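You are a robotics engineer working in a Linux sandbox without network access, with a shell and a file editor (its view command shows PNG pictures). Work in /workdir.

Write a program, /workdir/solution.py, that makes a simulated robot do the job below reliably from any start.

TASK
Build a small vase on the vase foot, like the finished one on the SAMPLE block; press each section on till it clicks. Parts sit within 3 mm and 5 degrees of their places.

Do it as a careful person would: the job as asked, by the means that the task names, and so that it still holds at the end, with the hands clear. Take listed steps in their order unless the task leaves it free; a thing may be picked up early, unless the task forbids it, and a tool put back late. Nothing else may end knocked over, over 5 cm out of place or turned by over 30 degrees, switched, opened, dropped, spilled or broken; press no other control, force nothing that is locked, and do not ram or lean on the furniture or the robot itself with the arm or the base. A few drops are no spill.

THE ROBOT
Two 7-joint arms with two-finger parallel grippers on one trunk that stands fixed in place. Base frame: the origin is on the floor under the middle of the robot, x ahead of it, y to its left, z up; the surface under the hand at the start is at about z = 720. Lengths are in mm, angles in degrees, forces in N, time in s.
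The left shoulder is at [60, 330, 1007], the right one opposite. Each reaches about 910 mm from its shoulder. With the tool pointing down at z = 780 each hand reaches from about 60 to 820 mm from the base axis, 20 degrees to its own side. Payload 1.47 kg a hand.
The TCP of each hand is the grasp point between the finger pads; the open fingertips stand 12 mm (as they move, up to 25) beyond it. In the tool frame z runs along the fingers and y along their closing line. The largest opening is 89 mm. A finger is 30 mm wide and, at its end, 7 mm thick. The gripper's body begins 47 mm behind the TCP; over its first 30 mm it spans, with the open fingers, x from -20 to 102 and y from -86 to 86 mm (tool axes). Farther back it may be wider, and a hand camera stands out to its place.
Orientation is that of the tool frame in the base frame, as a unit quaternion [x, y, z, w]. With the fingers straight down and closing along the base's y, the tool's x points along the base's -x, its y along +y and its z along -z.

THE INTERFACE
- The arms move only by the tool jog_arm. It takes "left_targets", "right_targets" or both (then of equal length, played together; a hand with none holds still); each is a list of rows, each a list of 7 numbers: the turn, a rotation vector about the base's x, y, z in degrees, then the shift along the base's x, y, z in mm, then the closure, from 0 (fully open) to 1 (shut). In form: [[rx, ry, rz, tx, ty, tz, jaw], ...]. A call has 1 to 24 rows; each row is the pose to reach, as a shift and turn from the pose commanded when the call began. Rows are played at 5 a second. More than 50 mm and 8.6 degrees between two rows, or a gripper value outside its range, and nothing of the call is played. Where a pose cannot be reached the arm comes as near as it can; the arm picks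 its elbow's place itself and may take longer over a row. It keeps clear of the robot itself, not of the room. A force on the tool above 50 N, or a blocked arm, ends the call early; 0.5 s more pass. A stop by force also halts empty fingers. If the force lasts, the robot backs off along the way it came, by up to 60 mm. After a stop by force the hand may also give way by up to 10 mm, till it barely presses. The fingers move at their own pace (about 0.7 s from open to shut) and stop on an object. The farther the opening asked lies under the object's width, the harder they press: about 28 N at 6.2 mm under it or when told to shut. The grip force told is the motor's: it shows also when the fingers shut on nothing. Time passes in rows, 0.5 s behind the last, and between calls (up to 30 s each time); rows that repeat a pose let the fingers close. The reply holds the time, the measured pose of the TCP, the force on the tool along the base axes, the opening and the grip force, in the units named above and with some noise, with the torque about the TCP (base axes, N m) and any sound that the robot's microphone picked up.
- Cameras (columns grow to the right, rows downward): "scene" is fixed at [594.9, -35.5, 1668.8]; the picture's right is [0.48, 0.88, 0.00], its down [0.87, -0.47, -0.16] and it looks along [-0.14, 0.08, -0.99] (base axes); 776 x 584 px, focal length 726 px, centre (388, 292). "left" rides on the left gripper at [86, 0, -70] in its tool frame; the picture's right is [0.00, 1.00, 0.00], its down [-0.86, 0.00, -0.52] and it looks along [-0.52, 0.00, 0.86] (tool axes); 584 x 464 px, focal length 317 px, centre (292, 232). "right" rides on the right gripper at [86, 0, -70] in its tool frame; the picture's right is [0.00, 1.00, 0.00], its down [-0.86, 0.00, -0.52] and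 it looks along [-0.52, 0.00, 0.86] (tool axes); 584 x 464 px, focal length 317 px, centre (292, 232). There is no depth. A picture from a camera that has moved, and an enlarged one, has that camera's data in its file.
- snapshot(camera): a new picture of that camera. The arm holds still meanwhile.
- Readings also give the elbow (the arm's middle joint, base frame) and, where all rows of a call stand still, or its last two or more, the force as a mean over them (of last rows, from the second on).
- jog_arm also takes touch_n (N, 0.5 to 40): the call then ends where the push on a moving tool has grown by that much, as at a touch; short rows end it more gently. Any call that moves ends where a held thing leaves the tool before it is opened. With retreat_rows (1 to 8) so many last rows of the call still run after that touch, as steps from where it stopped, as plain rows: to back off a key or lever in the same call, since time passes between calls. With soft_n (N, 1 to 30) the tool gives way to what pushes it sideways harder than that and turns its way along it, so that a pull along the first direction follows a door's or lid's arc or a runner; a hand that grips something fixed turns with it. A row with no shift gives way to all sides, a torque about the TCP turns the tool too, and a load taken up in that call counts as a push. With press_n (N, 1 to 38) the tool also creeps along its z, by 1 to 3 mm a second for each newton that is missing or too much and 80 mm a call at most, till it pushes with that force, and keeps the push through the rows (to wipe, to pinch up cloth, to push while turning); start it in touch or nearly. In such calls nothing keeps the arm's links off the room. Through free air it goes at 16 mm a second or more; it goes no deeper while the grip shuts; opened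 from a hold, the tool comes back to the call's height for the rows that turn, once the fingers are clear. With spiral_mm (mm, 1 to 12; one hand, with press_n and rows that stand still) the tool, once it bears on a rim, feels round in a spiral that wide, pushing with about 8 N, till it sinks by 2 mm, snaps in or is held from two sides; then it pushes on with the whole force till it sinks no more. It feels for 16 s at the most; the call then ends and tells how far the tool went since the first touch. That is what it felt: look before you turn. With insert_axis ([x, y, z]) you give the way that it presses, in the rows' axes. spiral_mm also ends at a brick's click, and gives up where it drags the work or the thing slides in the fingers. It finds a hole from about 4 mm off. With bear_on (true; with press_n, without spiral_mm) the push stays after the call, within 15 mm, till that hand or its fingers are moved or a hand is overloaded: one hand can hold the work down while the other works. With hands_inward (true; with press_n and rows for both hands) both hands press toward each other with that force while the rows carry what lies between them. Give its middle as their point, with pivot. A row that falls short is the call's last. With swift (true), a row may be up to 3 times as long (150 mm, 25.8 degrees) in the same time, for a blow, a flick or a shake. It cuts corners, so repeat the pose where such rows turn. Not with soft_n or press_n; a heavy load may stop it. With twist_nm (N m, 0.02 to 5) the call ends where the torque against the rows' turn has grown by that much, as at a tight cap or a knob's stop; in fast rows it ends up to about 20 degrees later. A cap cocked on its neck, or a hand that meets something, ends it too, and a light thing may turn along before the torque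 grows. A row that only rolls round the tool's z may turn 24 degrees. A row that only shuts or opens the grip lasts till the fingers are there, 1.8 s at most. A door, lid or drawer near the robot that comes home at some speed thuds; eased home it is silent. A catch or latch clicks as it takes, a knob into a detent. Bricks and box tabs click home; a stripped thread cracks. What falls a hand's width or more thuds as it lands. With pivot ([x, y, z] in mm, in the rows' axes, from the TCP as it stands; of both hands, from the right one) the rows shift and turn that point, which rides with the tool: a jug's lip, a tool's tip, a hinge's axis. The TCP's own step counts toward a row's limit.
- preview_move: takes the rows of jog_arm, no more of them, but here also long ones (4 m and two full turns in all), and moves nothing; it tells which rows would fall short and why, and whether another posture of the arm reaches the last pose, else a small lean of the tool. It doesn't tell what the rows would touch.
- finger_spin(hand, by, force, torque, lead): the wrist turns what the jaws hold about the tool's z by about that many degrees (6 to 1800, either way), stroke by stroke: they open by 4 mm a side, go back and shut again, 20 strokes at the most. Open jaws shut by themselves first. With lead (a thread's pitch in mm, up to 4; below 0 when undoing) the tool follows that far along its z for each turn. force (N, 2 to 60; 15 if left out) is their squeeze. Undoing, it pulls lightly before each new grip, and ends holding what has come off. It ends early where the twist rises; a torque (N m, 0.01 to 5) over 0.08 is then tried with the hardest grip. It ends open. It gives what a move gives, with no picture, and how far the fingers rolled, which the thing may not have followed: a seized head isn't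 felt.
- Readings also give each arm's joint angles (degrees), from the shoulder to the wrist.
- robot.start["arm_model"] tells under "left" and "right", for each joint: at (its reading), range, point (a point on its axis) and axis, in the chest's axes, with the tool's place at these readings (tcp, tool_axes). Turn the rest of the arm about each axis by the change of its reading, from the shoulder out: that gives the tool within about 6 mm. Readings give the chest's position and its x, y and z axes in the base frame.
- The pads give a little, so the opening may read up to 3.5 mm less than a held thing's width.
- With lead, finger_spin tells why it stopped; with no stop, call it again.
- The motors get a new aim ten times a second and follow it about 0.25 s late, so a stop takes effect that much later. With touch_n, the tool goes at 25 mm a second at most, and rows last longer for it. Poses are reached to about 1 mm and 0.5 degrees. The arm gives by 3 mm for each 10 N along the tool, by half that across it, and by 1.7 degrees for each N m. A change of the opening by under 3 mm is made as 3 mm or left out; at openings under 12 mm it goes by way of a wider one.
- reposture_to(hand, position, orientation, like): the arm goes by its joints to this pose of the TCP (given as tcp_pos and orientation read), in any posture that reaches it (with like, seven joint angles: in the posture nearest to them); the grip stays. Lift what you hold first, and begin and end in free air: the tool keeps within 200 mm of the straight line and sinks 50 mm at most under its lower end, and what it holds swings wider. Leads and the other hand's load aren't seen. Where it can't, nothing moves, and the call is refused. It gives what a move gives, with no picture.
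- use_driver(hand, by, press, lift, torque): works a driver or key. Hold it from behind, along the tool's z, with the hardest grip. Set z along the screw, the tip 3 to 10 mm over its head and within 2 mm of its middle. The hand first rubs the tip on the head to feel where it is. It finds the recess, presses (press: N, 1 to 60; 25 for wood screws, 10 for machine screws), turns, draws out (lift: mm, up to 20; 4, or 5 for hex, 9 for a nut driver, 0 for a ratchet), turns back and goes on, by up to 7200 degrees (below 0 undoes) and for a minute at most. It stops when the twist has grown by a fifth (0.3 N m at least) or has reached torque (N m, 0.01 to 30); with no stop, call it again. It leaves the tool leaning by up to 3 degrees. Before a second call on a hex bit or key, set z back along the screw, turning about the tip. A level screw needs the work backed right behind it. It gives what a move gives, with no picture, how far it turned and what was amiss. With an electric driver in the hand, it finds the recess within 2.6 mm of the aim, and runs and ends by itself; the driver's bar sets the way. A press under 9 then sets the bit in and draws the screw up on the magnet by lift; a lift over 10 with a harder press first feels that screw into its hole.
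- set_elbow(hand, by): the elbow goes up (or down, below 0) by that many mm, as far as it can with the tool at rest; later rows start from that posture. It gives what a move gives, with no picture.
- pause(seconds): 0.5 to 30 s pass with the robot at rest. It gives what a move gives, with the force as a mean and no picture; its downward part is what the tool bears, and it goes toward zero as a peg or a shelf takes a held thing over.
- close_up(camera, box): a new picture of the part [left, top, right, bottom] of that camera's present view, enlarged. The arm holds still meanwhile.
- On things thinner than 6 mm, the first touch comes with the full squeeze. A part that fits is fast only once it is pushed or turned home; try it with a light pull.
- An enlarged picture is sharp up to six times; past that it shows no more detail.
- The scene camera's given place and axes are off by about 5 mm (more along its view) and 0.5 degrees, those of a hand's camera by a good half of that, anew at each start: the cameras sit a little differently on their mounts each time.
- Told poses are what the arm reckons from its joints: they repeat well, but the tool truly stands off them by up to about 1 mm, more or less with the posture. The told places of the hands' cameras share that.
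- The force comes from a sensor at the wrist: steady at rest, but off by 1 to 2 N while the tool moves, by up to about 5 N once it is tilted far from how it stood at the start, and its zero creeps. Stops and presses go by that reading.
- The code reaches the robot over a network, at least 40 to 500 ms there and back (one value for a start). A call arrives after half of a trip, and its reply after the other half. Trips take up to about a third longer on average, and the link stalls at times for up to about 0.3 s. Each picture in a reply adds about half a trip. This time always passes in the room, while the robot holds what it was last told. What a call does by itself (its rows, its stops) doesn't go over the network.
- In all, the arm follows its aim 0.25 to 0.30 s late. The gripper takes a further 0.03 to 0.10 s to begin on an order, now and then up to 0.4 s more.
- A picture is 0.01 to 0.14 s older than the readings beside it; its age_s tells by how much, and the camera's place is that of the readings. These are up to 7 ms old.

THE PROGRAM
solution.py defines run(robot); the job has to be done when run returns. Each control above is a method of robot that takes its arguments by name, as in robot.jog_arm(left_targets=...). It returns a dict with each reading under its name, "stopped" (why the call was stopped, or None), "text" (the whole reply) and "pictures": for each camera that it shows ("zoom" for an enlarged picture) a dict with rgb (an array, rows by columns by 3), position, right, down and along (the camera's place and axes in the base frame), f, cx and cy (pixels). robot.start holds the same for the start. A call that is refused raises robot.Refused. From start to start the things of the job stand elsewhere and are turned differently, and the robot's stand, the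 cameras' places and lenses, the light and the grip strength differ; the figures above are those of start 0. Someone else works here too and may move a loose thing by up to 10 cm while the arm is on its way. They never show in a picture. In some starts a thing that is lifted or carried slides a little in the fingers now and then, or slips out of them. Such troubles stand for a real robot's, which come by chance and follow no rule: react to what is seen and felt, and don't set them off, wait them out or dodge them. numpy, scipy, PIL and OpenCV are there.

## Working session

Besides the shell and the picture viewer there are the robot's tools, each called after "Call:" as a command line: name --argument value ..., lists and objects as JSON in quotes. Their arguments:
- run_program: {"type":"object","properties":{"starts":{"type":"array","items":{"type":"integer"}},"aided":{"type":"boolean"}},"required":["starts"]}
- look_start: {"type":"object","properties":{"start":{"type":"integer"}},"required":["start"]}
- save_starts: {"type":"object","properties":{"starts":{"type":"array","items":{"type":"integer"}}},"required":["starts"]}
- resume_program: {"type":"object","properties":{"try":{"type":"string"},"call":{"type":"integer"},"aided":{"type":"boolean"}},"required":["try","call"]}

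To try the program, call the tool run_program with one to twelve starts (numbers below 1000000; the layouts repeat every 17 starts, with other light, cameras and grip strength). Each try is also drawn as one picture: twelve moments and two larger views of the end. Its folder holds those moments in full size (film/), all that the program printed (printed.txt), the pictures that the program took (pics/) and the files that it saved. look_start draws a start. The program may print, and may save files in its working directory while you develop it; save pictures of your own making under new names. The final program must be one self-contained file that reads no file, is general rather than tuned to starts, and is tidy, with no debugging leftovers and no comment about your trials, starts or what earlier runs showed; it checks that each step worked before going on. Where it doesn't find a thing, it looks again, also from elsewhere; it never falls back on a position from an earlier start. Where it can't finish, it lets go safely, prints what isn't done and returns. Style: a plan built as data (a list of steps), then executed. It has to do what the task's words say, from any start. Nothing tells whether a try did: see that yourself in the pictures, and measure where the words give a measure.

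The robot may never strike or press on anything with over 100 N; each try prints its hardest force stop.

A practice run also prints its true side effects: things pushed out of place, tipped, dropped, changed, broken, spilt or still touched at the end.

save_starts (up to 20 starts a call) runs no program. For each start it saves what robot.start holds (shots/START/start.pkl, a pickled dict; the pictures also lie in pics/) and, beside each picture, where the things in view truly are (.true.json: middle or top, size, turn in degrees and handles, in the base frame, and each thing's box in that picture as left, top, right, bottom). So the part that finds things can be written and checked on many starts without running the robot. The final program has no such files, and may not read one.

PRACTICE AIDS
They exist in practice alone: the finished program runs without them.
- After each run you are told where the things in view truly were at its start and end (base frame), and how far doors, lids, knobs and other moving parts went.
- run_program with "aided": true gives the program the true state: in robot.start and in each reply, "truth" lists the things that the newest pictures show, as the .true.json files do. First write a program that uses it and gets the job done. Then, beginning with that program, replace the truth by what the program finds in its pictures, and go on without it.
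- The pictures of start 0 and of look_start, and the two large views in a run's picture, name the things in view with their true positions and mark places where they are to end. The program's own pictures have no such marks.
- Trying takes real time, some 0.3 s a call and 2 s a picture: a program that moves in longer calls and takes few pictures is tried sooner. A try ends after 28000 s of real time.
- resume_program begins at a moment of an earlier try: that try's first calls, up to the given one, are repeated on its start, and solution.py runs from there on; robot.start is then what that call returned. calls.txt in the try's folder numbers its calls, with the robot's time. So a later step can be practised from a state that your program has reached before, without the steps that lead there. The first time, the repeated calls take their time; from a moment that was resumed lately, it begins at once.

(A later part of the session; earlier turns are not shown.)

```bash
cd /workdir; sed -n '/INJECT/,$p' runs/041_start121/log.txt | cut -c1-210 | grep -v "elbow\|head \[\|  press"; cat a2.txt
```

```text
[518s c46] INJECT 3.5 depth 2.16 True [0.3 0.1 1.2] 48.1
[518s c47] load [-0.69  0.07  0.17] [ 0.44 -0.    0.01] 0.29 [(0.39), (0.57)] 48.1 #15 TRUE [490.0, -66.0, 927.0] 24
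[518s c47] INJECT seen [ 0.24 -0.37  2.19] 25.53 TRUE [490.0, -66.0, 927.0] 24
[518s c47] RESULT True
[518s c47] ===== press home the fluted mouth 0
[522s c49] viewpoints fluted mouth 0.0 [-44.  41.  10.   0.   0.] 48.0 {0: 1.2}
[523s c51] on vase fluted mouth 0.41 0.58 27.54 [0.06 0.12 3.1 ] #16 TRUE [490.0, -66.0, 925.0] 28
press home the fluted mouth: the fluted mouth does not lie straight on the vase
[523s c51] ===== press home the fluted mouth 1
[523s c51] viewpoints fluted mouth 0.0 [-44.  41.  10.   0.   0.] 48.0 {0: 1.2}
[526s c53] on vase fluted mouth 0.41 0.57 27.38 [0.11 0.2  2.89] #17 TRUE [490.0, -66.0, 925.0] 28
[526s c53] choose 2.16 ('left', ([495.14, -69.89, 944.29, -44.79,   0.  ])) -0.34 None
[526s c53] viewpoints fluted mouth 0.0 [-43.  42.  10.   0.   0.] 36.0 {0: 1.1}
[528s c55] sight fluted mouth [486.31 -61.3  912.66] [-0.02 -0.16  0.22] 0.56 [] cover 0.93 #18
[531s c57] sight fluted mouth [486.45 -61.38 912.03] [ 0.14 -0.08 -0.63] 0.58 [] cover 0.93 #19
[531s c57] both [495.33 -69.99 935.37] [ 0.04  0.   -0.02] [ 0.34 -0.33  0.88] 0.56 0.58 edges 350.4 TRUE [490.0, -66.0, 925.0] 28
[536s c59] down [ 0.07  0.49 -0.05] [-0.4 -0.1  0.1] None
[538s c60] grip 47.6 50.0 [0.07 0.39 0.35] [-0.2  0.1  0. ] 27.7
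[540s c61] viewpoints throat tube 27.81 [24. 26. 40.  0.  0.] 7.0 {28: 2.1}
[542s c63] load [-0.42 -0.17 -0.64] [-0.   -0.01 -0.  ] 0.16 [(0.61), (0.61)] 47.6 #20 TRUE [510.0, -35.0, 983.0] 1
[542s c64] sight throat tube [486.67 -61.46 719.52] [ 0.45 -0.12 -0.48] 0.36 [] cover 0.83 #21
[545s c66] load [-0.41  0.03  0.27] [ 0. -0.  0.] 0.59 [(0.6), (0.6)] 47.6 #22 TRUE [486.0, -61.0, 943.0] 1
[545s c67] sight throat tube [486.22 -61.4  719.47] [-0.5   0.11 -0.53] 0.31 [] cover 0.27 #23
[545s c67] both [486.23 -61.14 914.7 ] [-0.34  0.1   0.02] [0. 0. 1.] 0.25 0.43 edges 143.21 TRUE [486.0, -61.0, 901.0] 0
[551s c69] INJECT 3.5 depth -2.67 True [-0.2  0.2  1.2] 47.6
[551s c70] load [ 0.66  0.09 -0.37] [-0.29 -0.   -0.22] 0.1 [(0.45), (0.58)] 47.6 #24 TRUE [485.0, -57.0, 932.0] 20
[551s c70] INJECT seen [ 0.28  0.68 -3.41] 21.01 TRUE [485.0, -57.0, 932.0] 20
[555s c72] viewpoints fluted mouth 0.0 [-44.  41.  10.   0.   0.] 48.0 {0: 1.2}
[558s c74] on vase fluted mouth 0.39 0.53 22.94 [-0.35  0.37  2.77] #25 TRUE [484.0, -67.0, 925.0] 23
press home the fluted mouth: the fluted mouth does not lie straight on the vase
[558s c74] ===== press home the fluted mouth 2
[558s c74] viewpoints fluted mouth 0.0 [-51. -32.  10.   0.   0.] 42.0 {0: 1.2}
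[568s c79] on vase fluted mouth 0.35 0.56 22.93 [-1.61  4.49  4.99] #26 TRUE [484.0, -67.0, 925.0] 23
[568s c79] choose 3.35 ('right', ([483.31, -69.04, 947.12,  81.48,  12.  ])) 0.85 None
[572s c82] sight throat tube [484.41 -56.76 721.83] [-2.31  4.75  1.83] 0.28 [] cover 0.82 #27
[577s c84] sight throat tube [487.96 -58.98 706.78] [  4.05  -1.94 -13.22] 0.14 [] cover 0.93 #28
press home the fluted mouth: the vase is not where it seemed to be
[577s c84] ===== press home the fluted mouth 3
[577s c84] viewpoints fluted mouth 0.0 [-51. -32.  10.   0.   0.] 42.0 {0: 1.2}
[582s c86] on vase fluted mouth 0.36 0.55 21.01 [-1.56  3.97  4.62] #29 TRUE [484.0, -67.0, 925.0] 23
[582s c86] choose 4.33 ('right', ([483.26, -68.7 , 947.08,  80.29,  12.  ])) 1.83 None
[586s c89] sight throat tube [484.59 -56.96 721.52] [-2.13  4.55  1.52] 0.27 [] cover 0.82 #30
[591s c91] sight throat tube [488.21 -59.54 710.39] [ 4.06 -2.39 -9.61] 0.12 [] cover 0.93 #31
press home the fluted mouth: the vase is not where it seemed to be
[591s c91] ===== press home the fluted mouth 4
[591s c91] viewpoints fluted mouth 0.0 [-44.  41.  10.   0.   0.] 48.0 {0: 1.2}
[604s c96] on vase fluted mouth 0.39 0.54 22.57 [-0.78  0.04  2.44] #32 TRUE [484.0, -67.0, 925.0] 23
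[604s c96] choose 5.33 ('left', ([484.2 , -71.69, 944.81, -99.65,   0.  ])) 2.83 None
[604s c96] viewpoints fluted mouth 0.0 [10. 59. 10.  0.  0.] 31.0 {0: 1.1}
[608s c98] sight fluted mouth [486.45 -61.24 912.65] [0.51 0.23 0.65] 0.55 [] cover 0.94 #33
[611s c100] sight fluted mouth [486.09 -60.87 911.52] [-0.36  0.37 -1.13] 0.6 [] cover 0.95 #34
[611s c100] both [484.34 -71.81 936.37] [-0.08  0.01 -0.01] [-0.07 -0.4   0.91] 0.53 0.59 edges 346.62 TRUE [484.0, -67.0, 925.0] 23
[616s c102] down [ 0.16  0.31 -0.15] [-0.3  0.3  0.2] None
[618s c103] grip 49.1 50.0 [-0.04  0.21  0.05] [-0.5  0.5  0.3] 27.3
[619s c104] viewpoints throat tube 23.57 [16. 31. 40.  0.  0.] 13.0 {24: 3.0}
[622s c106] load [ 0.15 -0.4  -0.32] [-0.01 -0.   -0.  ] 0.35 [(0.58), (0.58)] 49.1 #35 TRUE [591.0, -28.0, 953.0] 0
[622s c107] sight throat tube [486.99 -60.76 719.78] [ 0.27  0.75 -0.22] 0.37 [] cover 0.87 #36
[625s c109] load [-0.28  0.04  0.23] [ 0. -0.  0.] 0.58 [(0.58), (0.58)] 49.1 #37 TRUE [486.0, -61.0, 943.0] 1
[625s c110] sight throat tube [486.45 -61.16 719.41] [-0.7  -0.36 -0.59] 0.31 [] cover 0.25 #38
[625s c110] both [486.36 -60.84 914.63] [ 0.05 -0.2  -0.06] [-0.  0.  1.] 0.36 0.48 edges 127.71 TRUE [486.0, -61.0, 901.0] 0
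[632s c112] INJECT 3.5 depth 2.52 True [-0.2  0.8  0.7] 49.1
[632s c113] load [-0.1  -0.08  1.69] [ 0.04 -0.    0.01] 0.09 [(0.5), (0.52)] 49.1 #39 TRUE [487.0, -65.0, 927.0] 13
[632s c113] INJECT seen [-0.04  0.19  4.2 ] 2.47 TRUE [487.0, -65.0, 927.0] 13
[636s c115] viewpoints fluted mouth 0.0 [-44.  41.  10.   0.   0.] 48.0 {0: 1.2}
[638s c117] on vase fluted mouth 0.62 0.49 8.03 [-0.47 -0.64 -0.27] #40 TRUE [485.0, -61.0, 923.0] 0
[638s c117] viewpoints fluted mouth 0.0 [-44.  41.  10.   0.   0.] 48.0 {0: 1.2}
[640s c119] sight fluted mouth [486.13 -60.97 722.05] [-1.02 -0.17  2.05] 0.54 [] cover 0.93 #41
[642s c121] sight fluted mouth [487.19 -61.97 721.87] [ 1.2  -1.21  1.87] 0.36 [] cover 0.87 #42
[642s c121] both [485.64 -60.33 934.56] [0.01 0.04 0.01] [-0.01  0.01  1.  ] 0.55 0.52 edges 249.99 TRUE [485.0, -61.0, 923.0] 0
[649s c124] touch [0.76 0.03 1.9 ] [0.  0.3 0.8] True
    !! c129 jog_arm snap None
    !! c130 jog_arm None stopped in row 6 (left hand): the held thing left the tool; the commanded pose is now the measured one
[658s c130] eased [-0.5 -0.2 -1.1] [0.2 0.2 1.7]
[660s c131] RESULT True
[660s c131] ===== take the hands clear 0
[665s c133] RESULT True
138
lower belly cup PRESENT [(0.29, 0.34, 13), (0.37, 0.18, 11), (0.46, 0.24, 10), (0.49, 0.24, 12), (0.49, 0.28, 10), (0.49, 0.28, 12), (0.5, 0.3, 19), (0.51, 0.24, 12), (0.51, 0.27, 12), (0.52, 0.28, 11), (0.53, 0.29, 9), (0.53, 0.29, 11)]
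    next ABSENT [(0.06, 0.17, 35), (0.07, 0.22, 13), (0.09, 0.18, 31), (0.15, 0.19, 20), (0.15, 0.21, 23), (0.15, 0.22, 12), (0.19, 0.19, 19), (0.19, 0.25, 10), (0.21, 0.23, 19), (0.21, 0.24, 10), (0.21, 0.24, 11), (0.33, 0.22, 13)]
belly ring PRESENT [(0.36, 0.37, 25), (0.46, 0.25, 12), (0.46, 0.33, 10), (0.47, 0.25, 12), (0.48, 0.29, 11), (0.5, 0.28, 16), (0.51, 0.27, 9), (0.52, 0.29, 12), (0.53, 0.31, 9), (0.54, 0.22, 20), (0.56, 0.31, 10), (0.56, 0.38, 6)]
    next ABSENT [(0.1, 0.19, 20), (0.12, 0.19, 20), (0.13, 0.21, 11), (0.14, 0.23, 13), (0.17, 0.22, 12), (0.17, 0.26, 20), (0.2, 0.29, 19), (0.22, 0.24, 13), (0.25, 0.22, 11), (0.25, 0.24, 12), (0.26, 0.29, 11), (0.28, 0.24, 11)]
shoulder ring PRESENT [(0.48, 0.25, 11), (0.48, 0.28, 10), (0.49, 0.23, 11), (0.5, 0.29, 26), (0.53, 0.26, 14), (0.53, 0.29, 11), (0.53, 0.33, 8), (0.54, 0.24, 11), (0.54, 0.29, 11), (0.55, 0.32, 12), (0.56, 0.27, 21)]
    next ABSENT [(0.08, 0.23, 19), (0.15, 0.18, 27), (0.16, 0.2, 11), (0.17, 0.19, 34), (0.18, 0.19, 12), (0.21, 0.22, 29), (0.23, 0.2, 21), (0.23, 0.22, 13), (0.25, 0.3, 13), (0.25, 0.32, 12), (0.27, 0.29, 12)]
neck cone PRESENT [(0.33, 0.22, 14), (0.34, 0.19, 13), (0.36, 0.23, 13), (0.37, 0.24, 13), (0.39, 0.26, 12), (0.39, 0.3, 12), (0.4, 0.25, 12), (0.41, 0.26, 12), (0.41, 0.31, 15), (0.46, 0.28, 13), (0.48, 0.28, 13)]
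    next ABSENT [(0.11, 0.3, 9), (0.12, 0.24, 9), (0.14, 0.22, 19), (0.15, 0.18, 19), (0.18, 0.21, 12), (0.19, 0.25, 11), (0.2, 0.21, 13), (0.21, 0.24, 12), (0.21, 0.27, 11), (0.22, 0.22, 12), (0.29, 0.23, 10)]
neck collar PRESENT [(0.4, 0.24, 13), (0.46, 0.34, 11), (0.48, 0.3, 10), (0.48, 0.33, 12), (0.48, 0.34, 9), (0.49, 0.28, 9), (0.49, 0.35, 10), (0.51, 0.27, 10), (0.52, 0.33, 16), (0.54, 0.28, 23), (0.56, 0.34, 9)]
    next ABSENT [(0.08, 0.19, 9), (0.09, 0.3, 9), (0.15, 0.21, 36), (0.16, 0.21, 26), (0.16, 0.23, 13), (0.17, 0.2, 28), (0.19, 0.24, 20), (0.2, 0.29, 11), (0.2, 0.35, 11), (0.22, 0.23, 14), (0.38, 0.26, 10)]
neck bead PRESENT [(0.4, 0.25, 10), (0.4, 0.26, 10), (0.44, 0.23, 12), (0.48, 0.26, 8), (0.48, 0.28, 11), (0.48, 0.33, 8), (0.53, 0.3, 9), (0.53, 0.3, 9), (0.54, 0.31, 8), (0.55, 0.37, 6), (0.55, 0.37, 11), (0.57, 0.38, 9)]
    next ABSENT [(0.06, 0.12, 35), (0.06, 0.18, 29), (0.07, 0.16, 27), (0.07, 0.18, 27), (0.07, 0.19, 36), (0.08, 0.22, 12), (0.08, 0.28, 37), (0.09, 0.16, 19), (0.09, 0.16, 26), (0.09, 0.17, 29), (0.12, 0.19, 38), (0.2, 0.19, 23)]
throat tube PRESENT [(0.42, 0.23, 21), (0.46, 0.27, 19), (0.48, 0.24, 19), (0.48, 0.29, 10), (0.48, 0.33, 11), (0.49, 0.25, 12), (0.5, 0.25, 12), (0.5, 0.31, 15), (0.52, 0.34, 14), (0.52, 0.37, 12), (0.55, 0.34, 10)]
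    next ABSENT [(0.18, 0.24, 33), (0.18, 0.25, 29), (0.2, 0.24, 36), (0.2, 0.26, 37), (0.21, 0.24, 17), (0.21, 0.24, 39), (0.21, 0.26, 29), (0.22, 0.25, 30), (0.22, 0.3, 23), (0.23, 0.33, 42), (0.24, 0.3, 27)]
fluted mouth PRESENT [(0.31, 0.42, 27), (0.4, 0.43, 5), (0.44, 0.43, 3), (0.45, 0.45, 5), (0.47, 0.49, 5), (0.48, 0.48, 3), (0.5, 0.5, 8), (0.5, 0.52, 3), (0.51, 0.47, 5), (0.53, 0.47, 6), (0.53, 0.47, 8), (0.53, 0.48, 10), (0.53, 0.49, 15), (0.53, 0.54, 3), (0.54, 0.55, 3), (0.54, 0.55, 5), (0.55, 0.53, 5), (0.55, 0.54, 1), (0.55, 0.56, 4), (0.56, 0.47, 7), (0.56, 0.49, 7), (0.56, 0.49, 11), (0.56, 0.54, 3), (0.56, 0.54, 4), (0.56, 0.56, 4), (0.56, 0.57, 2), (0.56, 0.57, 3), (0.56, 0.57, 3), (0.56, 0.57, 3), (0.56, 0.57, 3), (0.57, 0.52, 10), (0.57, 0.55, 6), (0.57, 0.56, 3), (0.57, 0.57, 3), (0.57, 0.57, 3), (0.57, 0.57, 3), (0.57, 0.57, 4), (0.57, 0.57, 4), (0.57, 0.58, 4), (0.57, 0.59, 5), (0.58, 0.57, 2), (0.58, 0.57, 2), (0.58, 0.58, 3), (0.58, 0.59, 3), (0.58, 0.59, 5), (0.58, 0.59, 8), (0.59, 0.58, 2), (0.59, 0.58, 3), (0.59, 0.58, 4), (0.59, 0.59, 2), (0.59, 0.59, 3), (0.59, 0.59, 6), (0.59, 0.6, 3), (0.59, 0.6, 5), (0.59, 0.6, 5), (0.6, 0.6, 3), (0.6, 0.6, 5), (0.6, 0.61, 4)]
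422 (0.35, 0.57, 25)
441 (0.32, 0.59, 26)
456 (0.25, 0.57, 28)
471 (0.2, 0.29, 36)
480 (0.2, 0.32, 32)
495 (0.19, 0.34, 34)
510 (0.19, 0.32, 33)
525 (0.2, 0.34, 34)
```

```bash
cd /workdir && ls && cat dev/final.py && wc -l src/*.py && diff -r src v/src_1700 | head -400
```

```text
a2.txt
data
dev
m.jpg
m136.jpg
pics
runs
shots
solution.py
src
start0
v
import ast, glob
s=''.join(open(p).read() for p in sorted(glob.glob('/workdir/src/*.py')))
drop=set()
for n in ast.walk(ast.parse(s)):
    if isinstance(n,ast.Expr) and isinstance(n.value,ast.Call) and getattr(n.value.func,'id','')=='log':
        drop|=set(range(n.lineno,n.end_lineno+1))
out=''.join(l for k,l in enumerate(s.splitlines(True),1) if k not in drop)
ast.parse(out); open('/workdir/solution.py','w').write(out); print(len(out.splitlines()),'lines')
    69 src/10_head.py
   232 src/20_shapes.py
   249 src/25_motion.py
   310 src/30_vision.py
   322 src/35_survey.py
   160 src/50_arm.py
   287 src/60_grips.py
   547 src/70_skills.py
  2176 total
diff -r src/20_shapes.py v/src_1700/20_shapes.py
5c5
< SPIGOT_LENGTH, JOINT_GAP, SNAP_TRAVEL = 8.0, 0.15, 1.4
---
> SPIGOT_LENGTH, JOINT_GAP = 8.0, 0.15
215,220d214
< 
< 
< def cocked(part, lean):
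<     """The ways in which an upright part can hang on the rim of its spigot, leaning by that much."""
<     axes = heading(np.arange(0.0, 360, 15)) * np.sin(np.radians(lean)) + UP * np.cos(np.radians(lean))
<     return [Part(part.shape, part.base + UP * 3, axis) for axis in axes]
diff -r src/30_vision.py v/src_1700/30_vision.py
232,238d231
< def edge_fit(view, guesses, reach, slack, frame=np.eye(3)):
<     """(clarity, part) for the guess whose edges fit best, once it is slid across the view by up to `reach`."""
<     found = best_of(match(view, guess, reach, False, unit(view.eye - guess.middle)) for guess in guesses)[1]
<     found = refine([view], [found], np.array(slack, float), frame=frame)
<     return clarity(view, found), found
< 
< 
diff -r src/35_survey.py v/src_1700/35_survey.py
9d8
< HEAD_START = 0.05                           # the clarity granted to a part that is where it should be
155,166c154,155
<     def is_on(self, shape):
<         return shape in SECTIONS[:self.built]
< 
<     def seems_on(self, shape):
<         """Whether a section that counts as loose seems to lie on the vase."""
<         return shape in self.loose and bool(self.stack) and apart(self.loose[shape].middle, self.stack.base) < 25
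< 
<     def count_as_on(self, shape, on=True):
<         """Makes a section the uppermost of the vase, or else the next one to go on it."""
<         self.loose.pop(shape, None)
<         self.built = SECTIONS.index(shape) + on
<         self.stack = Part(vase(self.built), self.stack.base)
---
>     def set_built(self, count):
>         self.built, self.stack = count, Part(vase(count), self.stack.base)
diff -r src/70_skills.py v/src_1700/70_skills.py
83,84d82
<         if bench.seems_on(wanted) and self.lies_on_vase(wanted):
<             return
88c86
<         if bench.seems_on(wanted) or wanted in missing and bench.doubted(wanted):
---
>         if bench.doubted(wanted) and (missing or apart(bench.loose[wanted].middle, bench.stack.base) < 10):
91d88
<             missing += [wanted] * (wanted not in missing)
114c111
<         """Looks whether a section lies on its spigot.  It counts as put on if it lies straight, and else as loose."""
---
>         """Looks whether a section that left the fingers has come down on its spigot, and if so counts it as put on."""
116,131c113,122
<         bench.count_as_on(shape)
<         head = head_of(bench.stack).moved(UP * SNAP_TRAVEL)
<         arm, pose_over = self.plan_press()
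<         self.travel(arm, self.viewpoints(arm, pose_over(bench.stack), head)[0])
<         view = arm.camera.close_up(head.middle, 2.6 * shape.radius + 48)
<         straight = edge_fit(view, [head], 6, [2, 2, 3, 0, 0, 0])[0] + HEAD_START
<         askew, part = best_of(edge_fit(view, cocked(head, lean), 10, [2, 2, 3, 3, 3, 3]) for lean in (12, 20, 28, 36))
<         log("on vase", shape.name, straight, askew, part.lean, part.base - head.base, view=view, part=part, truth=shape.name)
<         if straight > max(askew, PLAIN_TO_SEE):
<             return True
<         bench.count_as_on(shape, False)
<         if askew > PLAIN_TO_SEE:
<             bench.loose[shape] = part
<         else:
<             bench.doubt(head)
<         return shape in bench.loose
---
>         bench.set_built(bench.built + 1)
>         try:
>             arm, pose_over = self.plan_press()
>             self.travel(arm, self.viewpoints(arm, pose_over(bench.stack), head_of(bench.stack))[0])
>             self.sight(arm, head_of(bench.stack), 4, PLAIN_TO_SEE)
>         except Trouble:
>             bench.set_built(bench.built - 1)
>             return False
>         bench.loose.pop(shape, None)
>         return True
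155c146
<                   and not self.bench.is_on(shape)]
---
>                   and shape in SECTIONS[self.bench.built:]]
261,263c252,259
<         slack = [1, 0.5, 1, 1, 2, 0]
<         fits = edge_fit(view, [load], 3, slack, arm.axes), edge_fit(view, slid, 12, slack, arm.axes)
<         sure, found = fits[int(fits[1][0] > fits[0][0] + HEAD_START)]
---
>         fits = []
>         for guesses, reach in (([load], 3), (slid, 12)):
>             found = best_of(match(view, guess, reach, False, unit(view.eye - load.middle)) for guess in guesses)[1]
>             found = refine([view], [found], np.array([1, 0.5, 1, 1, 2, 0]), frame=arm.axes)
>             fits.append((clarity(view, found), found))
>             if fits[-1][0] > 0.42:
>                 break
>         sure, found = best_of(fits)
351c347
<             if self.bench.is_on(shape):
---
>             if shape not in self.bench.loose:
388,391c384
<         """Lowers the held section until its socket is over the vase's spigot.
< 
<         One that is held by its rim can swing between the fingers, so it is pushed less, and looked at afterwards.
<         """
---
>         """Lowers the held section until its socket is over the vase's spigot."""
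393c386
<         seat, can_swing = bench.stack.at(bench.stack.shape.seat), mounting_style(shape) == GIRTH
---
>         yaw = best_yaw(arm.side, arm.held, arm.opening, bench.stack.at(bench.stack.shape.seat), bench.obstacles())[1]
397a391
>         log("yaw", yaw, pose_over(bench.stack))
399,400d392
<             yaw = best_yaw(arm.side, arm.held, arm.opening, seat, bench.obstacles())[1]
<             log("yaw", yaw, pose_over(bench.stack))
405c397
<             for touch in (3.5,) if can_swing else (3.5, 6.0):
---
>             for touch in (3.5, 6.0):
407,410c399,400
<                 log("entered", stack.top[2] - arm.load.base[2], arm.position - pose_over(stack, 2.5)[:3], arm.force - arm.free_force, touched, arm.reply.get("heard"))
<                 if can_swing and arm.grips:
<                     self.check_load(arm)
<                     log("seen", stack.top - arm.load.base, arm.load.lean)
---
>                 depth = stack.top[2] - arm.load.base[2]
>                 log("entered", depth, arm.position - pose_over(stack, 2.5)[:3], arm.force - arm.free_force, touched, arm.reply.get("heard"))
413c403
<                 if stack.top[2] - arm.load.base[2] > 3.5 and is_upright(arm.load):
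---
>                 if depth > 3.5:
425,428c415,416
<     def touch_top(self, shape):
<         """Sets two fingertips on the vase's uppermost section, if that has clicked or lies straight; gives that arm."""
<         if not self.heard()[0] and not (self.lies_on_vase(shape) and self.bench.is_on(shape)):
<             raise Trouble(f"the {shape.name} does not lie straight on the vase")
---
>     def touch_top(self):
>         """Sets two fingertips on the top of the vase; gives that arm."""
479,480c467,468
<         """Sets a section on the spigot of the one before it, unless it lies there already."""
<         arm = None if self.bench.is_on(shape) else self.take_up(shape)
---
>         """Sets a section on the spigot of the one before it."""
>         arm = self.take_up(shape)
483c471
<             self.bench.count_as_on(shape)
---
>             self.bench.set_built(self.bench.built + 1)
486c474
<         """Presses a section down until it clicks, and lets go; one that has not stayed in place is first put on again.
---
>         """Presses the uppermost section down until it clicks, and lets go.
490d477
<         self.put_on(shape)
496c483
<             self.press(self.touch_top(shape))
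---
>             self.press(self.touch_top())
499c486
<             self.press(self.touch_top(shape))
---
>             self.press(self.touch_top())
```

```bash
cd /workdir && cp -r src v/src_1920 && python3 dev/final.py && cp solution.py v/final_c.py && awk 'length>120' solution.py; grep -n 'log(\|set_built' solution.py; python3 -m pyflakes solution.py 2>&1 | head; cat src/70_skills.py | grep -v '^\s*log('
```

```text
2143 lines
599:            red, green, blue = cv2.split(np.log(self.shrunk(shrink) + 0.5 * self.rgb.mean()))
618:        red, green, blue = cv2.split(np.log(cv2.GaussianBlur(self.rgb, (0, 0), 1.0) + 12))
959:    grey = np.log(cv2.GaussianBlur(view.rgb.mean(2), (0, 0), 1.0) + 8)
python3.13: No module named pyflakes
# ---------------------------------------------------------------------------
# The work
# ---------------------------------------------------------------------------

MOST_PRESS = 36.0
ATTEMPTS = 8
DETOUR_COST, SQUEEZE_COST = 2.5, 30.0
LOOK_ALIKES = (COLLAR, BEAD, THROAT)
TARGET_MERITS = {CUP: 2.0, SHOULDER: 2.0, CONE: 0.5, MOUTH: -2.0}    # for measuring a camera by

# (yaw from straight out, tilt, camera's angle off the vertical, distance)
ROUND_VIEWS = [(0, 0, 25, 200), (-90, 0, 10, 190), (-90, 0, 38, 140), (-40, 28, 0, 190), (0, 28, 12, 135),
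               (40, 28, -8, 160), (90, 0, 38, 140), (90, 0, 10, 190),
               (-35, 50, -22, 190), (0, 50, -30, 150), (35, 50, -22, 190), (0, 40, -22, 230)]
# (bearing from the shoulder toward the robot's middle, distance) of poses that overlook the table
LOOKOUTS = [(-35, 420), (5, 420), (45, 420), (-10, 620), (25, 620)]
# (toward the camera, sideways): where to try a section on its spigot, from where it seems to be
ENTRY_OFFSETS = [(0, 0), (0, 0), (0.6, 0), (-0.6, 0), (0, 0.6), (0, -0.6), (1.2, 0), (-1.2, 0)]


class Builder:
    def __init__(self, robot):
        self.arms = {side: Arm(robot, side) for side in SIDES}
        self.bench = Bench(robot)
        self.rng = np.random.default_rng(0)

    def heard(self):
        """(clicks, pops) of joints since the last section went home."""
        return np.sum([(arm.clicks, arm.pops) for arm in self.arms.values()], 0)

    def handicaps(self):
        """What speaks against each hand: its camera may still have to be measured, or it keeps failing."""
        return {side: 1.5 * (not arm.camera.calibrated) + arm.setbacks ** 2 for side, arm in self.arms.items()}

    # --- getting about ---

    def travel(self, arm, goal):
        """Takes the hand, and what it holds, to a pose through free air; from high up it first swings round."""
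        for other in self.arms.values():
            if other is not arm:
                self.park(other)
        if arm.position[2] > HIGH_UP - 10 and not arm.held:
            arm.reposture(raised_pose(arm.side, goal[:3]))
        self.follow_route(arm, goal)
        arm.raise_elbow()

    def follow_route(self, arm, goal):
        route = find_route(arm.side, arm.pose, goal, arm.spheres, self.bench.obstacles(), bool(arm.held), self.rng)
        if route is None:
            raise OutOfReach(f"the {arm.side} hand has no clear way")
        self.go(arm, route, 25.0 if arm.held else 45.0)

    def go(self, arm, waypoints, step=20.0, **options):
        if not arm.move(waypoints, step, **options):
            reason = arm.reply["stopped"]
            raise (Trouble if reason else OutOfReach)(f"the {arm.side} hand stopped short: {reason or 'out of reach'}")

    def park(self, arm):
        """Takes a hand high up, by a planned route or else straight, and swings it out of the scene camera's view."""
        if arm.parked:
            return
        if self.bench.clutter is not None:
            with suppress(OutOfReach):
                self.follow_route(arm, raised_pose(arm.side, arm.position))
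        if arm.position[2] < HIGH_UP - 10:
            with suppress(OutOfReach):
                self.go(arm, shifted(arm.pose, UP * (HIGH_UP - arm.position[2])), touch_n=8)
        if not arm.reposture(parking_pose(arm.side)):
            self.go(arm, parking_pose(arm.side))
        arm.parked = True

    def park_both(self):
        for arm in self.arms.values():
            self.park(arm)

    # --- looking ---

    def look_over(self, wanted=None):
        """Surveys the bench with both hands out of the way, and seeks what that does not show with their cameras."""
        bench = self.bench
        if bench.seems_on(wanted) and self.lies_on_vase(wanted):
            return
        self.park_both()
        missing = bench.survey(wanted)
        if bench.seems_on(wanted) or wanted in missing and bench.doubted(wanted):
            if self.lies_on_vase(wanted):
                return
            missing += [wanted] * (wanted not in missing)
        for shape in missing:
            known = bench.loose.get(shape) if shape in SECTIONS else bench.stack
            last = known or (bench.doubted(shape) or [None])[-1]
            if not any(bench.look_for(shape, camera) for camera in self.lookouts(last)) and not known:
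                raise Trouble(f"the {shape.name} is nowhere to be seen")
        if not bench.sample and not bench.errors:
            for camera in self.lookouts(None):
                if bench.look_for_sample(camera):
                    break

    def lookouts(self, last_seen):
        """Takes the hands' cameras, one after the other, to poses that overlook the table, the nearest first."""
        place = last_seen.middle if last_seen else self.bench.scene.foreseen(UP).eye
        poses = [(side, np.array([*(shoulder_of(side) + distance * heading(yaw))[:2], 1080, yaw, 25]))
                 for side, way in SIDES.items() for yaw, distance in np.multiply(LOOKOUTS, [-way, 1])]
        for side, pose in sorted(poses, key=lambda lookout: apart(lookout[1], place)):
            self.arms[side].asked_opening = MAX_OPENING
            self.travel(self.arms[side], pose)
            yield self.arms[side].camera

    def lies_on_vase(self, shape):
        """Looks whether a section lies on its spigot.  It counts as put on if it lies straight, and else as loose."""
        bench = self.bench
        bench.count_as_on(shape)
        head = head_of(bench.stack).moved(UP * SNAP_TRAVEL)
        arm, pose_over = self.plan_press()
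        self.travel(arm, self.viewpoints(arm, pose_over(bench.stack), head)[0])
        view = arm.camera.close_up(head.middle, 2.6 * shape.radius + 48)
        straight = edge_fit(view, [head], 6, [2, 2, 3, 0, 0, 0])[0] + HEAD_START
        askew, part = best_of(edge_fit(view, cocked(head, lean), 10, [2, 2, 3, 3, 3, 3]) for lean in (12, 20, 28, 36))
        if straight > max(askew, PLAIN_TO_SEE):
            return True
        bench.count_as_on(shape, False)
        if askew > PLAIN_TO_SEE:
            bench.loose[shape] = part
        else:
            bench.doubt(head)
        return shape in bench.loose

    def sight(self, arm, part, reach, least=CLEAR_ENOUGH):
        """Finds a part in a close-up of the hand's camera, within `reach` of where it should be: (view, part).

        With a wide reach it also tries other heights, for a camera or a part whose height is unsure.
        """
        head, wide = head_of(part), reach > 10
        view = arm.camera.close_up(head.middle, 2.6 * head.shape.radius + 2 * reach + 24)
        alone, propped = wide and head.base[2] < TABLE_Z + 20, part.shape in self.bench.loose and not is_resting(part)
        turns = [0] if abs(part.axis[2]) > 0.98 else [-8, -4, 0, 4, 8]
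        rises = range(-27, 10, 3) if propped and wide else [0] if arm.camera.calibrated else range(-9, 10, 3)

        def fit(guess):
            height = guess.middle[2]
            for span in (reach, 4) if wide else (reach,):
                guesses = [view.levelled(guess, height + rise).moved(0, UP * turn) for rise in rises for turn in turns]
                guess = best_of(match(view, guess, span, alone) for guess in guesses)[1]
            found = refine([view], [guess], np.array([3, 3, 3, 3 * propped, 3 * propped, 5.0]))
            return (credit if alone and self.bench.doubted(part.shape) else clarity)(view, found), found

        sure, found = fit(part)
        rivals = [fit(Part(shape, found.base, found.axis))[0] for shape in LOOK_ALIKES
                  if alone and part.shape in LOOK_ALIKES and shape is not part.shape
                  and not self.bench.is_on(shape)]
        if sure < max([least, *rivals]) or self.bench.sunk_in_vase(found):
            self.bench.doubt(part)
            raise Trouble(f"the {part.shape.name} is not where it seemed to be")
        return view, found

    def viewpoints(self, arm, near, part):
        """Poses beside `near` from which the camera sees a part whole and from well above, the best first.

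        The hand keeps its lean unless that leaves the camera half blind, and keeps its load over the table if it can.
        """
        poses = np.array([shifted([*near[:4], tilt], way * aside + UP * rise) for tilt in {near[4], min(near[4], 60)}
                          for way in heading(near[3] + np.arange(0.0, 360, 45))
                          for aside in (15, 35, 60, 110) for rise in (10, 40)])
        obstacles = self.bench.obstacles()
        poses[:, 2] += np.maximum(TRAVEL_HEIGHT - obstacles.check(arm.side, poses, arm.spheres)[2], 0)
        costs = obstacles.cost(arm.side, poses, arm.spheres) + 6 * (poses[:, 4] != near[4])
        costs += bool(arm.held) * np.minimum(obstacles.overhang[map_cells(poses)] / 6, 8)
        ring, radius = heading(np.arange(0.0, 360, 30)), part.shape.radius
        marks = np.vstack([part.top + ring * 5, part.top + ring * (radius + 6), part.middle + ring * radius])
        for k in np.nonzero(np.isfinite(costs))[0]:
            view = arm.camera.view_from(arm.camera.lens, poses[k, :3], tool_axes(poses[k]), part.middle)
            shown = (np.abs(view.project(marks) - view.size / 2) < view.size / 2).all(1)
            for screen in view.screens:
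                shown &= ~screen.hides(marks, view.eye)
            costs[k] += (np.interp(shown.mean(), [0, 0.2, 1], [25, 10, 0])
                         + angle_between(unit(view.eye - part.top), UP) / 12
                         + abs(np.linalg.norm(poses[k, :3] - near[:3]) - 55) / 40)
        if not np.isfinite(costs.min()):
            raise Trouble(f"the {arm.side} camera cannot get a view of the {part.shape.name}")
        return poses[np.argsort(costs)[:np.isfinite(costs).sum()]]

    def approach(self, arm, part, pose_over):
        """Brings the hand to `pose_over(part)`, measuring the part on the way and from there.

        Gives its uppermost section: both views tell how far that lies, the last one, if it shows enough, which way.
        Each time that the part has been missed, another viewpoint is taken.
        """
        viewpoints = self.viewpoints(arm, pose_over(part), head_of(part))
        self.travel(arm, viewpoints[2 * len(self.bench.doubted(part.shape)) % min(len(viewpoints), 9)])
        if arm.held:
            self.check_load(arm)
        first_view, first = self.sight(arm, part, 14)
        propped = not is_resting(part)
        part = first if propped else first_view.levelled(first, part.middle[2])
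        self.bench.note(part)
        self.travel(arm, pose_over(part))
        if arm.held:
            self.check_load(arm)
        view, second = self.sight(arm, part, 2.5, 0.6 * CLEAR_ENOUGH)
        tilt = 3.0 if propped or not is_upright(part) else 0.2 if part.shape.height > 60 else 0.0
        slack = np.array([2, 2, 3.0 if propped else 0.3 if arm.pose[4] > 60 else 1.0, tilt, tilt, 3])
        both = head_of(refine([first_view, view], [first, second], slack, (0.5, 0.4), start=part))
        sightline = unit(both.middle - view.eye)
        head = both.moved(view.cast(view.project(head_of(second).middle), both.middle, sightline) - both.middle)
        head = refine([view], [head], np.array([1, 1, 0, 0, 0, 0]), (0.5, 0.4), frame_about(sightline))
        return both.moved((head.middle - both.middle) * min(view.edges_of(head)[2].sum() / 50, 1))

    def poses_around(self, arm, point):
        """Poses in easy reach from which the open hand's camera sees a point from different sides."""
        yaw, tilt, slant, distance = np.array(ROUND_VIEWS, float).T
        yaw += azimuth(point - shoulder_of(arm.side))
        eyes = point + distance[:, None] * (heading(yaw) * np.sin(np.radians(slant))[:, None]
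                                            + UP * np.cos(np.radians(slant))[:, None])
        poses = np.column_stack([eyes, yaw, tilt])
        poses = shifted(poses, -tool_axes(poses) @ arm.camera.place)
        strain, gap, height = self.bench.obstacles().check(arm.side, poses, hand_spheres(MAX_OPENING))
        return poses[(strain < 0.85) & (gap > 8) & (height > 35)][:8]

    def calibrate(self, arm):
        """Measures how the hand's camera sits on its mount, by looking at one upright part from several sides."""
        arm.set_opening(MAX_OPENING)
        upright = [part for part in (*self.bench.loose.values(), self.bench.stack)
                   if is_upright(part) and is_resting(part)]
        part = max(upright, key=lambda part: len(self.poses_around(arm, part.top)) + TARGET_MERITS.get(part.shape, 0)
                   + (1 + arm.setbacks) * self.rng.random())
        height, sightings = head_of(part).base[2], []
        for k in range(len(ROUND_VIEWS)):
            for pose in self.poses_around(arm, part.top)[k:k + 1]:
                with suppress(OutOfReach):
                    self.travel(arm, pose)
                    view, fit = self.sight(arm, part, 13, 0) if sightings else self.sight(arm, part, 26)
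                    part = part if sightings else view.levelled(fit, part.middle[2])
                    fit = refine([view], [head_of(fit)], np.array([2, 2, 3, 0, 0, 0]))
                    sightings += [(view, fit)] * int(clarity(view, fit) > 1.2 * CLEAR_ENOUGH)
        while len(sightings) >= 3:
            mount, part = fit_mount(*zip(*sightings), height)
            misses = [np.linalg.norm(view.remounted(mount).project(part.top) - view.project(fit.top)) / view.scale
                      for view, fit in sightings]
            if max(misses) < 1.1:
                arm.camera.mount, arm.camera.calibrated = mount, True
                return self.bench.note(part)
            del sightings[np.argmax(misses)]
        raise Trouble(f"the {arm.side} camera has too few views of the {part.shape.name} that agree")

    def check_load(self, arm):
        """Looks at the held part and takes note of how it lies between the fingers."""
        load = arm.load
        view = arm.camera.close_up(load.middle, 2.6 * load.shape.radius + 36)
        view.screens.pop()
        slid = [load.moved(-UP * sag, arm.axes[:, 1] * turn) for sag in (0, 4, 8) for turn in range(-36, 37, 6)]
        slack = [1, 0.5, 1, 1, 2, 0]
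        fits = edge_fit(view, [load], 3, slack, arm.axes), edge_fit(view, slid, 12, slack, arm.axes)
        sure, found = fits[int(fits[1][0] > fits[0][0] + HEAD_START)]
        held = found.seen_from(arm.position, arm.axes)
            arm.opening, view=view, part=found, truth=load.shape.name)
        if sure < CLEAR_ENOUGH:
            raise Trouble(f"the {load.shape.name} does not lie in the fingers as it should")
        arm.held = held

    # --- handling ---

    def pick(self, grip):
        """Takes a part off the table and lifts it."""
        arm, shape = self.arms[grip.side], grip.part.shape
        arm.asked_opening = max(grip.opening, 50)

        def pose_over(part, gap=14.0):
            pose = grip.pose_for(part)
            x, _, z = tool_axes(pose)[2]
            lowest = pose[2] + z * finger_tip(grip.width) - abs(x) * PAD_HALF_WIDTH
            top = max(other.column()[3] for other in [part, *self.bench.neighbours(part)])
            return shifted(pose, UP * (top - lowest + gap))

        part = self.approach(arm, grip.part, pose_over)
        pose = shifted(grip.pose_for(part), UP * max(grip.part.middle[2] - part.middle[2], 0) * is_resting(grip.part))
        arm.asked_opening, arm.low = grip.opening, True
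        self.go(arm, pose_over(part, 4.0), 8.0)
        for _ in range(2):
            arm.move(pose, 2.5, touch_n=5)
            if abs(arm.position[2] - pose[2]) < 0.5:
                break
        arrived = np.linalg.norm(arm.position - pose[:3]) < 2.5
        if arrived:
            arm.set_opening(0)
        if not arrived or not grip.width - (3.2 if grip.style == SPIGOT else 6) < arm.opening < grip.span + 1.5:
            self.bench.snags.append(pose)
            self.bench.doubts.append(part)
            raise Trouble(f"the fingers did not {'close on' if arrived else 'get down to'} the {shape.name}")
        held = part.moved(0, UP * grip.skew).seen_from(arm.position, arm.axes)
        arm.held, arm.grip_width, arm.taken_at = held.moved([0, -held.middle[1], 0]), arm.opening, arm.pose
        del self.bench.loose[shape]
        self.go(arm, shifted(arm.pose, UP * TRAVEL_HEIGHT), 15.0)

    def set_down(self, arm):
        """Puts the held part on the table where it will be easy to take again, or else back where it was."""
        handling = Handling(self.bench, self.handicaps(), self.bench.obstacles())
        pose = handling.best_release(arm.side, arm.held, arm.opening, arm.position)[1]
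        pose = arm.taken_at if pose is None else pose
        self.travel(arm, shifted(pose, UP * 30))
        if arm.nudge(-UP * 22, 4.0, touch_n=4):
            arm.nudge(-UP * 12, 0.7, touch_n=3)
        self.bench.loose[arm.held.shape] = arm.load
        arm.set_opening(release_opening(arm.held, arm.opening))
        self.let_go(arm)

    def let_go(self, arm):
        """Opens the fingers a little, unless they are open already, and lifts them clear."""
        if arm.asked_opening == 0:
            arm.set_opening(arm.opening + SPARE_OPENING)
        arm.held = None
        clear = shifted(arm.pose, UP * 35)
        if not arm.move(clear, 8.0):
            self.go(arm, clear, 8.0)
        arm.low = False

    def shove(self, shove):
        """Pushes a hemmed-in part along the table with the shut fingers."""
        arm = self.arms[shove.side]
        arm.set_opening(SHUT_OPENING)
        self.travel(arm, shifted(shove.start, UP * TRAVEL_HEIGHT))
        arm.low = True
        if arm.move(shove.start, 2.5, touch_n=5) or arm.position[2] < shove.start[2] + 3:
            arm.nudge((shove.end - shove.start)[:3], 2.5, touch_n=6)
        self.bench.snags.append(shove.start)
        self.let_go(arm)

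    def take_up(self, shape):
        """Gets a section into a hand that can set it on the vase, putting it elsewhere first if need be.

        Gives that arm, or None if the section proves to lie on the vase already.
        """
        moves = 0
        while moves < 5:
            self.look_over(shape)
            if self.bench.is_on(shape):
                return None
            way, direct = self.choose_way(shape, 2.0 * moves)
            arm = self.arms[way.side]
            if not arm.camera.calibrated:
                self.calibrate(arm)
                continue
            moves += 1
            if isinstance(way, Shove):
                self.shove(way)
                continue
            self.pick(way)
            if direct:
                return arm
            self.set_down(arm)
        raise Trouble(f"the {shape.name} will not lie so that a hand can set it on the vase")

    def choose_way(self, shape, impatience):
        """(a grip or a shove, whether that serves for setting the section on the vase).

        Where the section is hemmed in, the fingers have to feel their way past its loose neighbours.
        """
        bench, part, best = self.bench, self.bench.loose[shape], (np.inf, None)
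        for passed_over, surcharge in (([], 0), (bench.neighbours(part), SQUEEZE_COST)):
            if best[0] > surcharge:
                obstacles = bench.obstacles(shape, *(other.shape for other in passed_over), margin=MARGIN)
                handling = Handling(bench, self.handicaps(), obstacles)
                cost, mount = handling.best_mount(part)
                detour, move = handling.best_move(part, cost - impatience - DETOUR_COST)
                best = cheapest([best, (surcharge + (detour if move else cost), (move or mount, not move))])
        if best[1] is None:
            bench.doubt(part)
            raise Trouble(f"no hand can get a grip on the {shape.name}")
        return best[1]

    def slide_on(self, arm):
        """Lowers the held section until its socket is over the vase's spigot.

        One that is held by its rim can swing between the fingers, so it is pushed less, and looked at afterwards.
        """
        bench, shape = self.bench, arm.held.shape
        seat, can_swing = bench.stack.at(bench.stack.shape.seat), mounting_style(shape) == GIRTH

        def pose_over(stack, rise=12.0):
            return holding_poses(arm.held, stack.top + UP * rise, [yaw])[0]

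        for toward, sideways in ENTRY_OFFSETS:
            yaw = best_yaw(arm.side, arm.held, arm.opening, seat, bench.obstacles())[1]
            stack = self.approach(arm, bench.stack, pose_over)
            self.go(arm, shifted(pose_over(stack, 2.5), toward * heading(yaw) + sideways * heading(yaw + 90)), 8.0)
            arm.free_force = arm.force
            for touch in (3.5,) if can_swing else (3.5, 6.0):
                touched = not arm.nudge(-UP * 15, 0.6, touch_n=touch)
                if can_swing and arm.grips:
                    self.check_load(arm)
                if not touched or not arm.grips:
                    raise Trouble(f"the {shape.name} did not come to rest on the vase")
                if stack.top[2] - arm.load.base[2] > 3.5 and is_upright(arm.load):
                    return
            self.go(arm, shifted(arm.pose, UP * 14), 5.0)
        raise Trouble(f"the {shape.name} did not slide onto the {head_of(bench.stack).shape.name}")

    def plan_press(self):
        """The arm that can best press on the vase's top with its fingertips, and its pose over a vase."""
        handicaps = {side: 3 * handicap + self.arms[side].parked for side, handicap in self.handicaps().items()}
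        side, opening, top, yaw = best_press(self.bench, handicaps)
        self.arms[side].asked_opening = opening
        return self.arms[side], lambda stack, rise=14.0: holding_poses(top, stack.top + UP * rise, [yaw])[0]

    def touch_top(self, shape):
        """Sets two fingertips on the vase's uppermost section, if that has clicked or lies straight; gives that arm."""
        if not self.heard()[0] and not (self.lies_on_vase(shape) and self.bench.is_on(shape)):
            raise Trouble(f"the {shape.name} does not lie straight on the vase")
        arm, pose_over = self.plan_press()
        opening, arm.asked_opening = arm.asked_opening, max(arm.asked_opening, 40)
        stack = self.approach(arm, self.bench.stack, pose_over)
        arm.set_opening(opening)
        self.go(arm, pose_over(stack, 7.0), 8.0)
        arm.free_force, arm.low = arm.force, True
        touched = not arm.nudge(-UP * 14, 0.6, touch_n=3.5)
        if not touched:
            raise Trouble("the fingertips missed the top of the vase")
        return arm

    def press(self, arm):
        """Bears down, step by step, until the joint clicks; then eases off and lifts the hand clear.

        A joint that has clicked and popped, and then takes the full force in silence, is shut again.
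        """
        arm.held = None
        start, aim = arm.position, np.zeros(3)
        for _ in range(24):
            push, (clicks, pops) = arm.force - arm.free_force, self.heard()
            if clicks > pops or push[2] > MOST_PRESS or start[2] - arm.position[2] > 8:
                break
            shift = (start - arm.position) * [0.7, 0.7, 0] - (3.5 if push[2] < 11 else 2.2) * UP
            aim += shift
            arm.nudge(shift, 1.8)
        arm.nudge(-aim + UP * (arm.position[2] - start[2]), 4.0)
        if clicks and push[2] > MOST_PRESS:
            arm.pops -= pops
        self.let_go(arm)

    def recover(self):
        """Empties both hands gently and lifts them clear."""
        for arm in self.arms.values():
            arm.setbacks += not arm.parked
            if arm.held:
                arm.nudge(UP * 15, 5.0)
                if arm.grips:
                    self.set_down(arm)
                else:
                    self.bench.doubt(arm.load)
            if arm.low:
                self.let_go(arm)

    # --- the steps of the plan ---

    def put_on(self, shape):
        """Sets a section on the spigot of the one before it, unless it lies there already."""
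        arm = None if self.bench.is_on(shape) else self.take_up(shape)
        if arm:
            self.slide_on(arm)
            self.bench.count_as_on(shape)

    def press_home(self, shape):
        """Presses a section down until it clicks, and lets go; one that has not stayed in place is first put on again.

        The hand that brought a section by its spigot bears on its seat; otherwise two fingertips press on its top.
        """
        self.put_on(shape)
        arm = next((arm for arm in self.arms.values() if arm.held), None)
        if arm and mounting_style(shape) == SPIGOT:
            self.press(arm)
        elif arm:
            self.let_go(arm)
            self.press(self.touch_top(shape))
        elif np.subtract(*self.heard()) < 1:
            self.look_over()
            self.press(self.touch_top(shape))
        if np.subtract(*self.heard()) < 1:
            raise Trouble(f"the {shape.name} did not click")
        for arm in self.arms.values():
            arm.clicks = arm.pops = arm.setbacks = 0


# ---------------------------------------------------------------------------
# The plan
# ---------------------------------------------------------------------------

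@dataclass
class Step:
    title: str
    action: object
    arguments: tuple = ()


PLAN = [Step(f"{title} the {shape.name}", action, (shape,)) for shape in SECTIONS[1:]
        for title, action in (("put on", Builder.put_on), ("press home", Builder.press_home))]
WITHDRAW = Step("take the hands clear", Builder.park_both)


def carry_out(builder, step):
    """Tries a step; whatever goes wrong, the hands are emptied before the next attempt.  Tells whether it was done."""
    for attempt in range(ATTEMPTS):
        try:
            if attempt or step is WITHDRAW:
                builder.recover()
            step.action(builder, *step.arguments)
            return True
        except Exception as trouble:
            print(f"{step.title}: {trouble}")
    return False


def run(robot):
    builder = Builder(robot)
    to_do = list(PLAN)
    while to_do and carry_out(builder, to_do[0]):
        del to_do[0]
    if not carry_out(builder, WITHDRAW):
        to_do.append(WITHDRAW)
    if to_do:
        print("Not done: " + "; ".join(step.title for step in to_do))
    else:
        print("The vase is built; every section clicked.")
```

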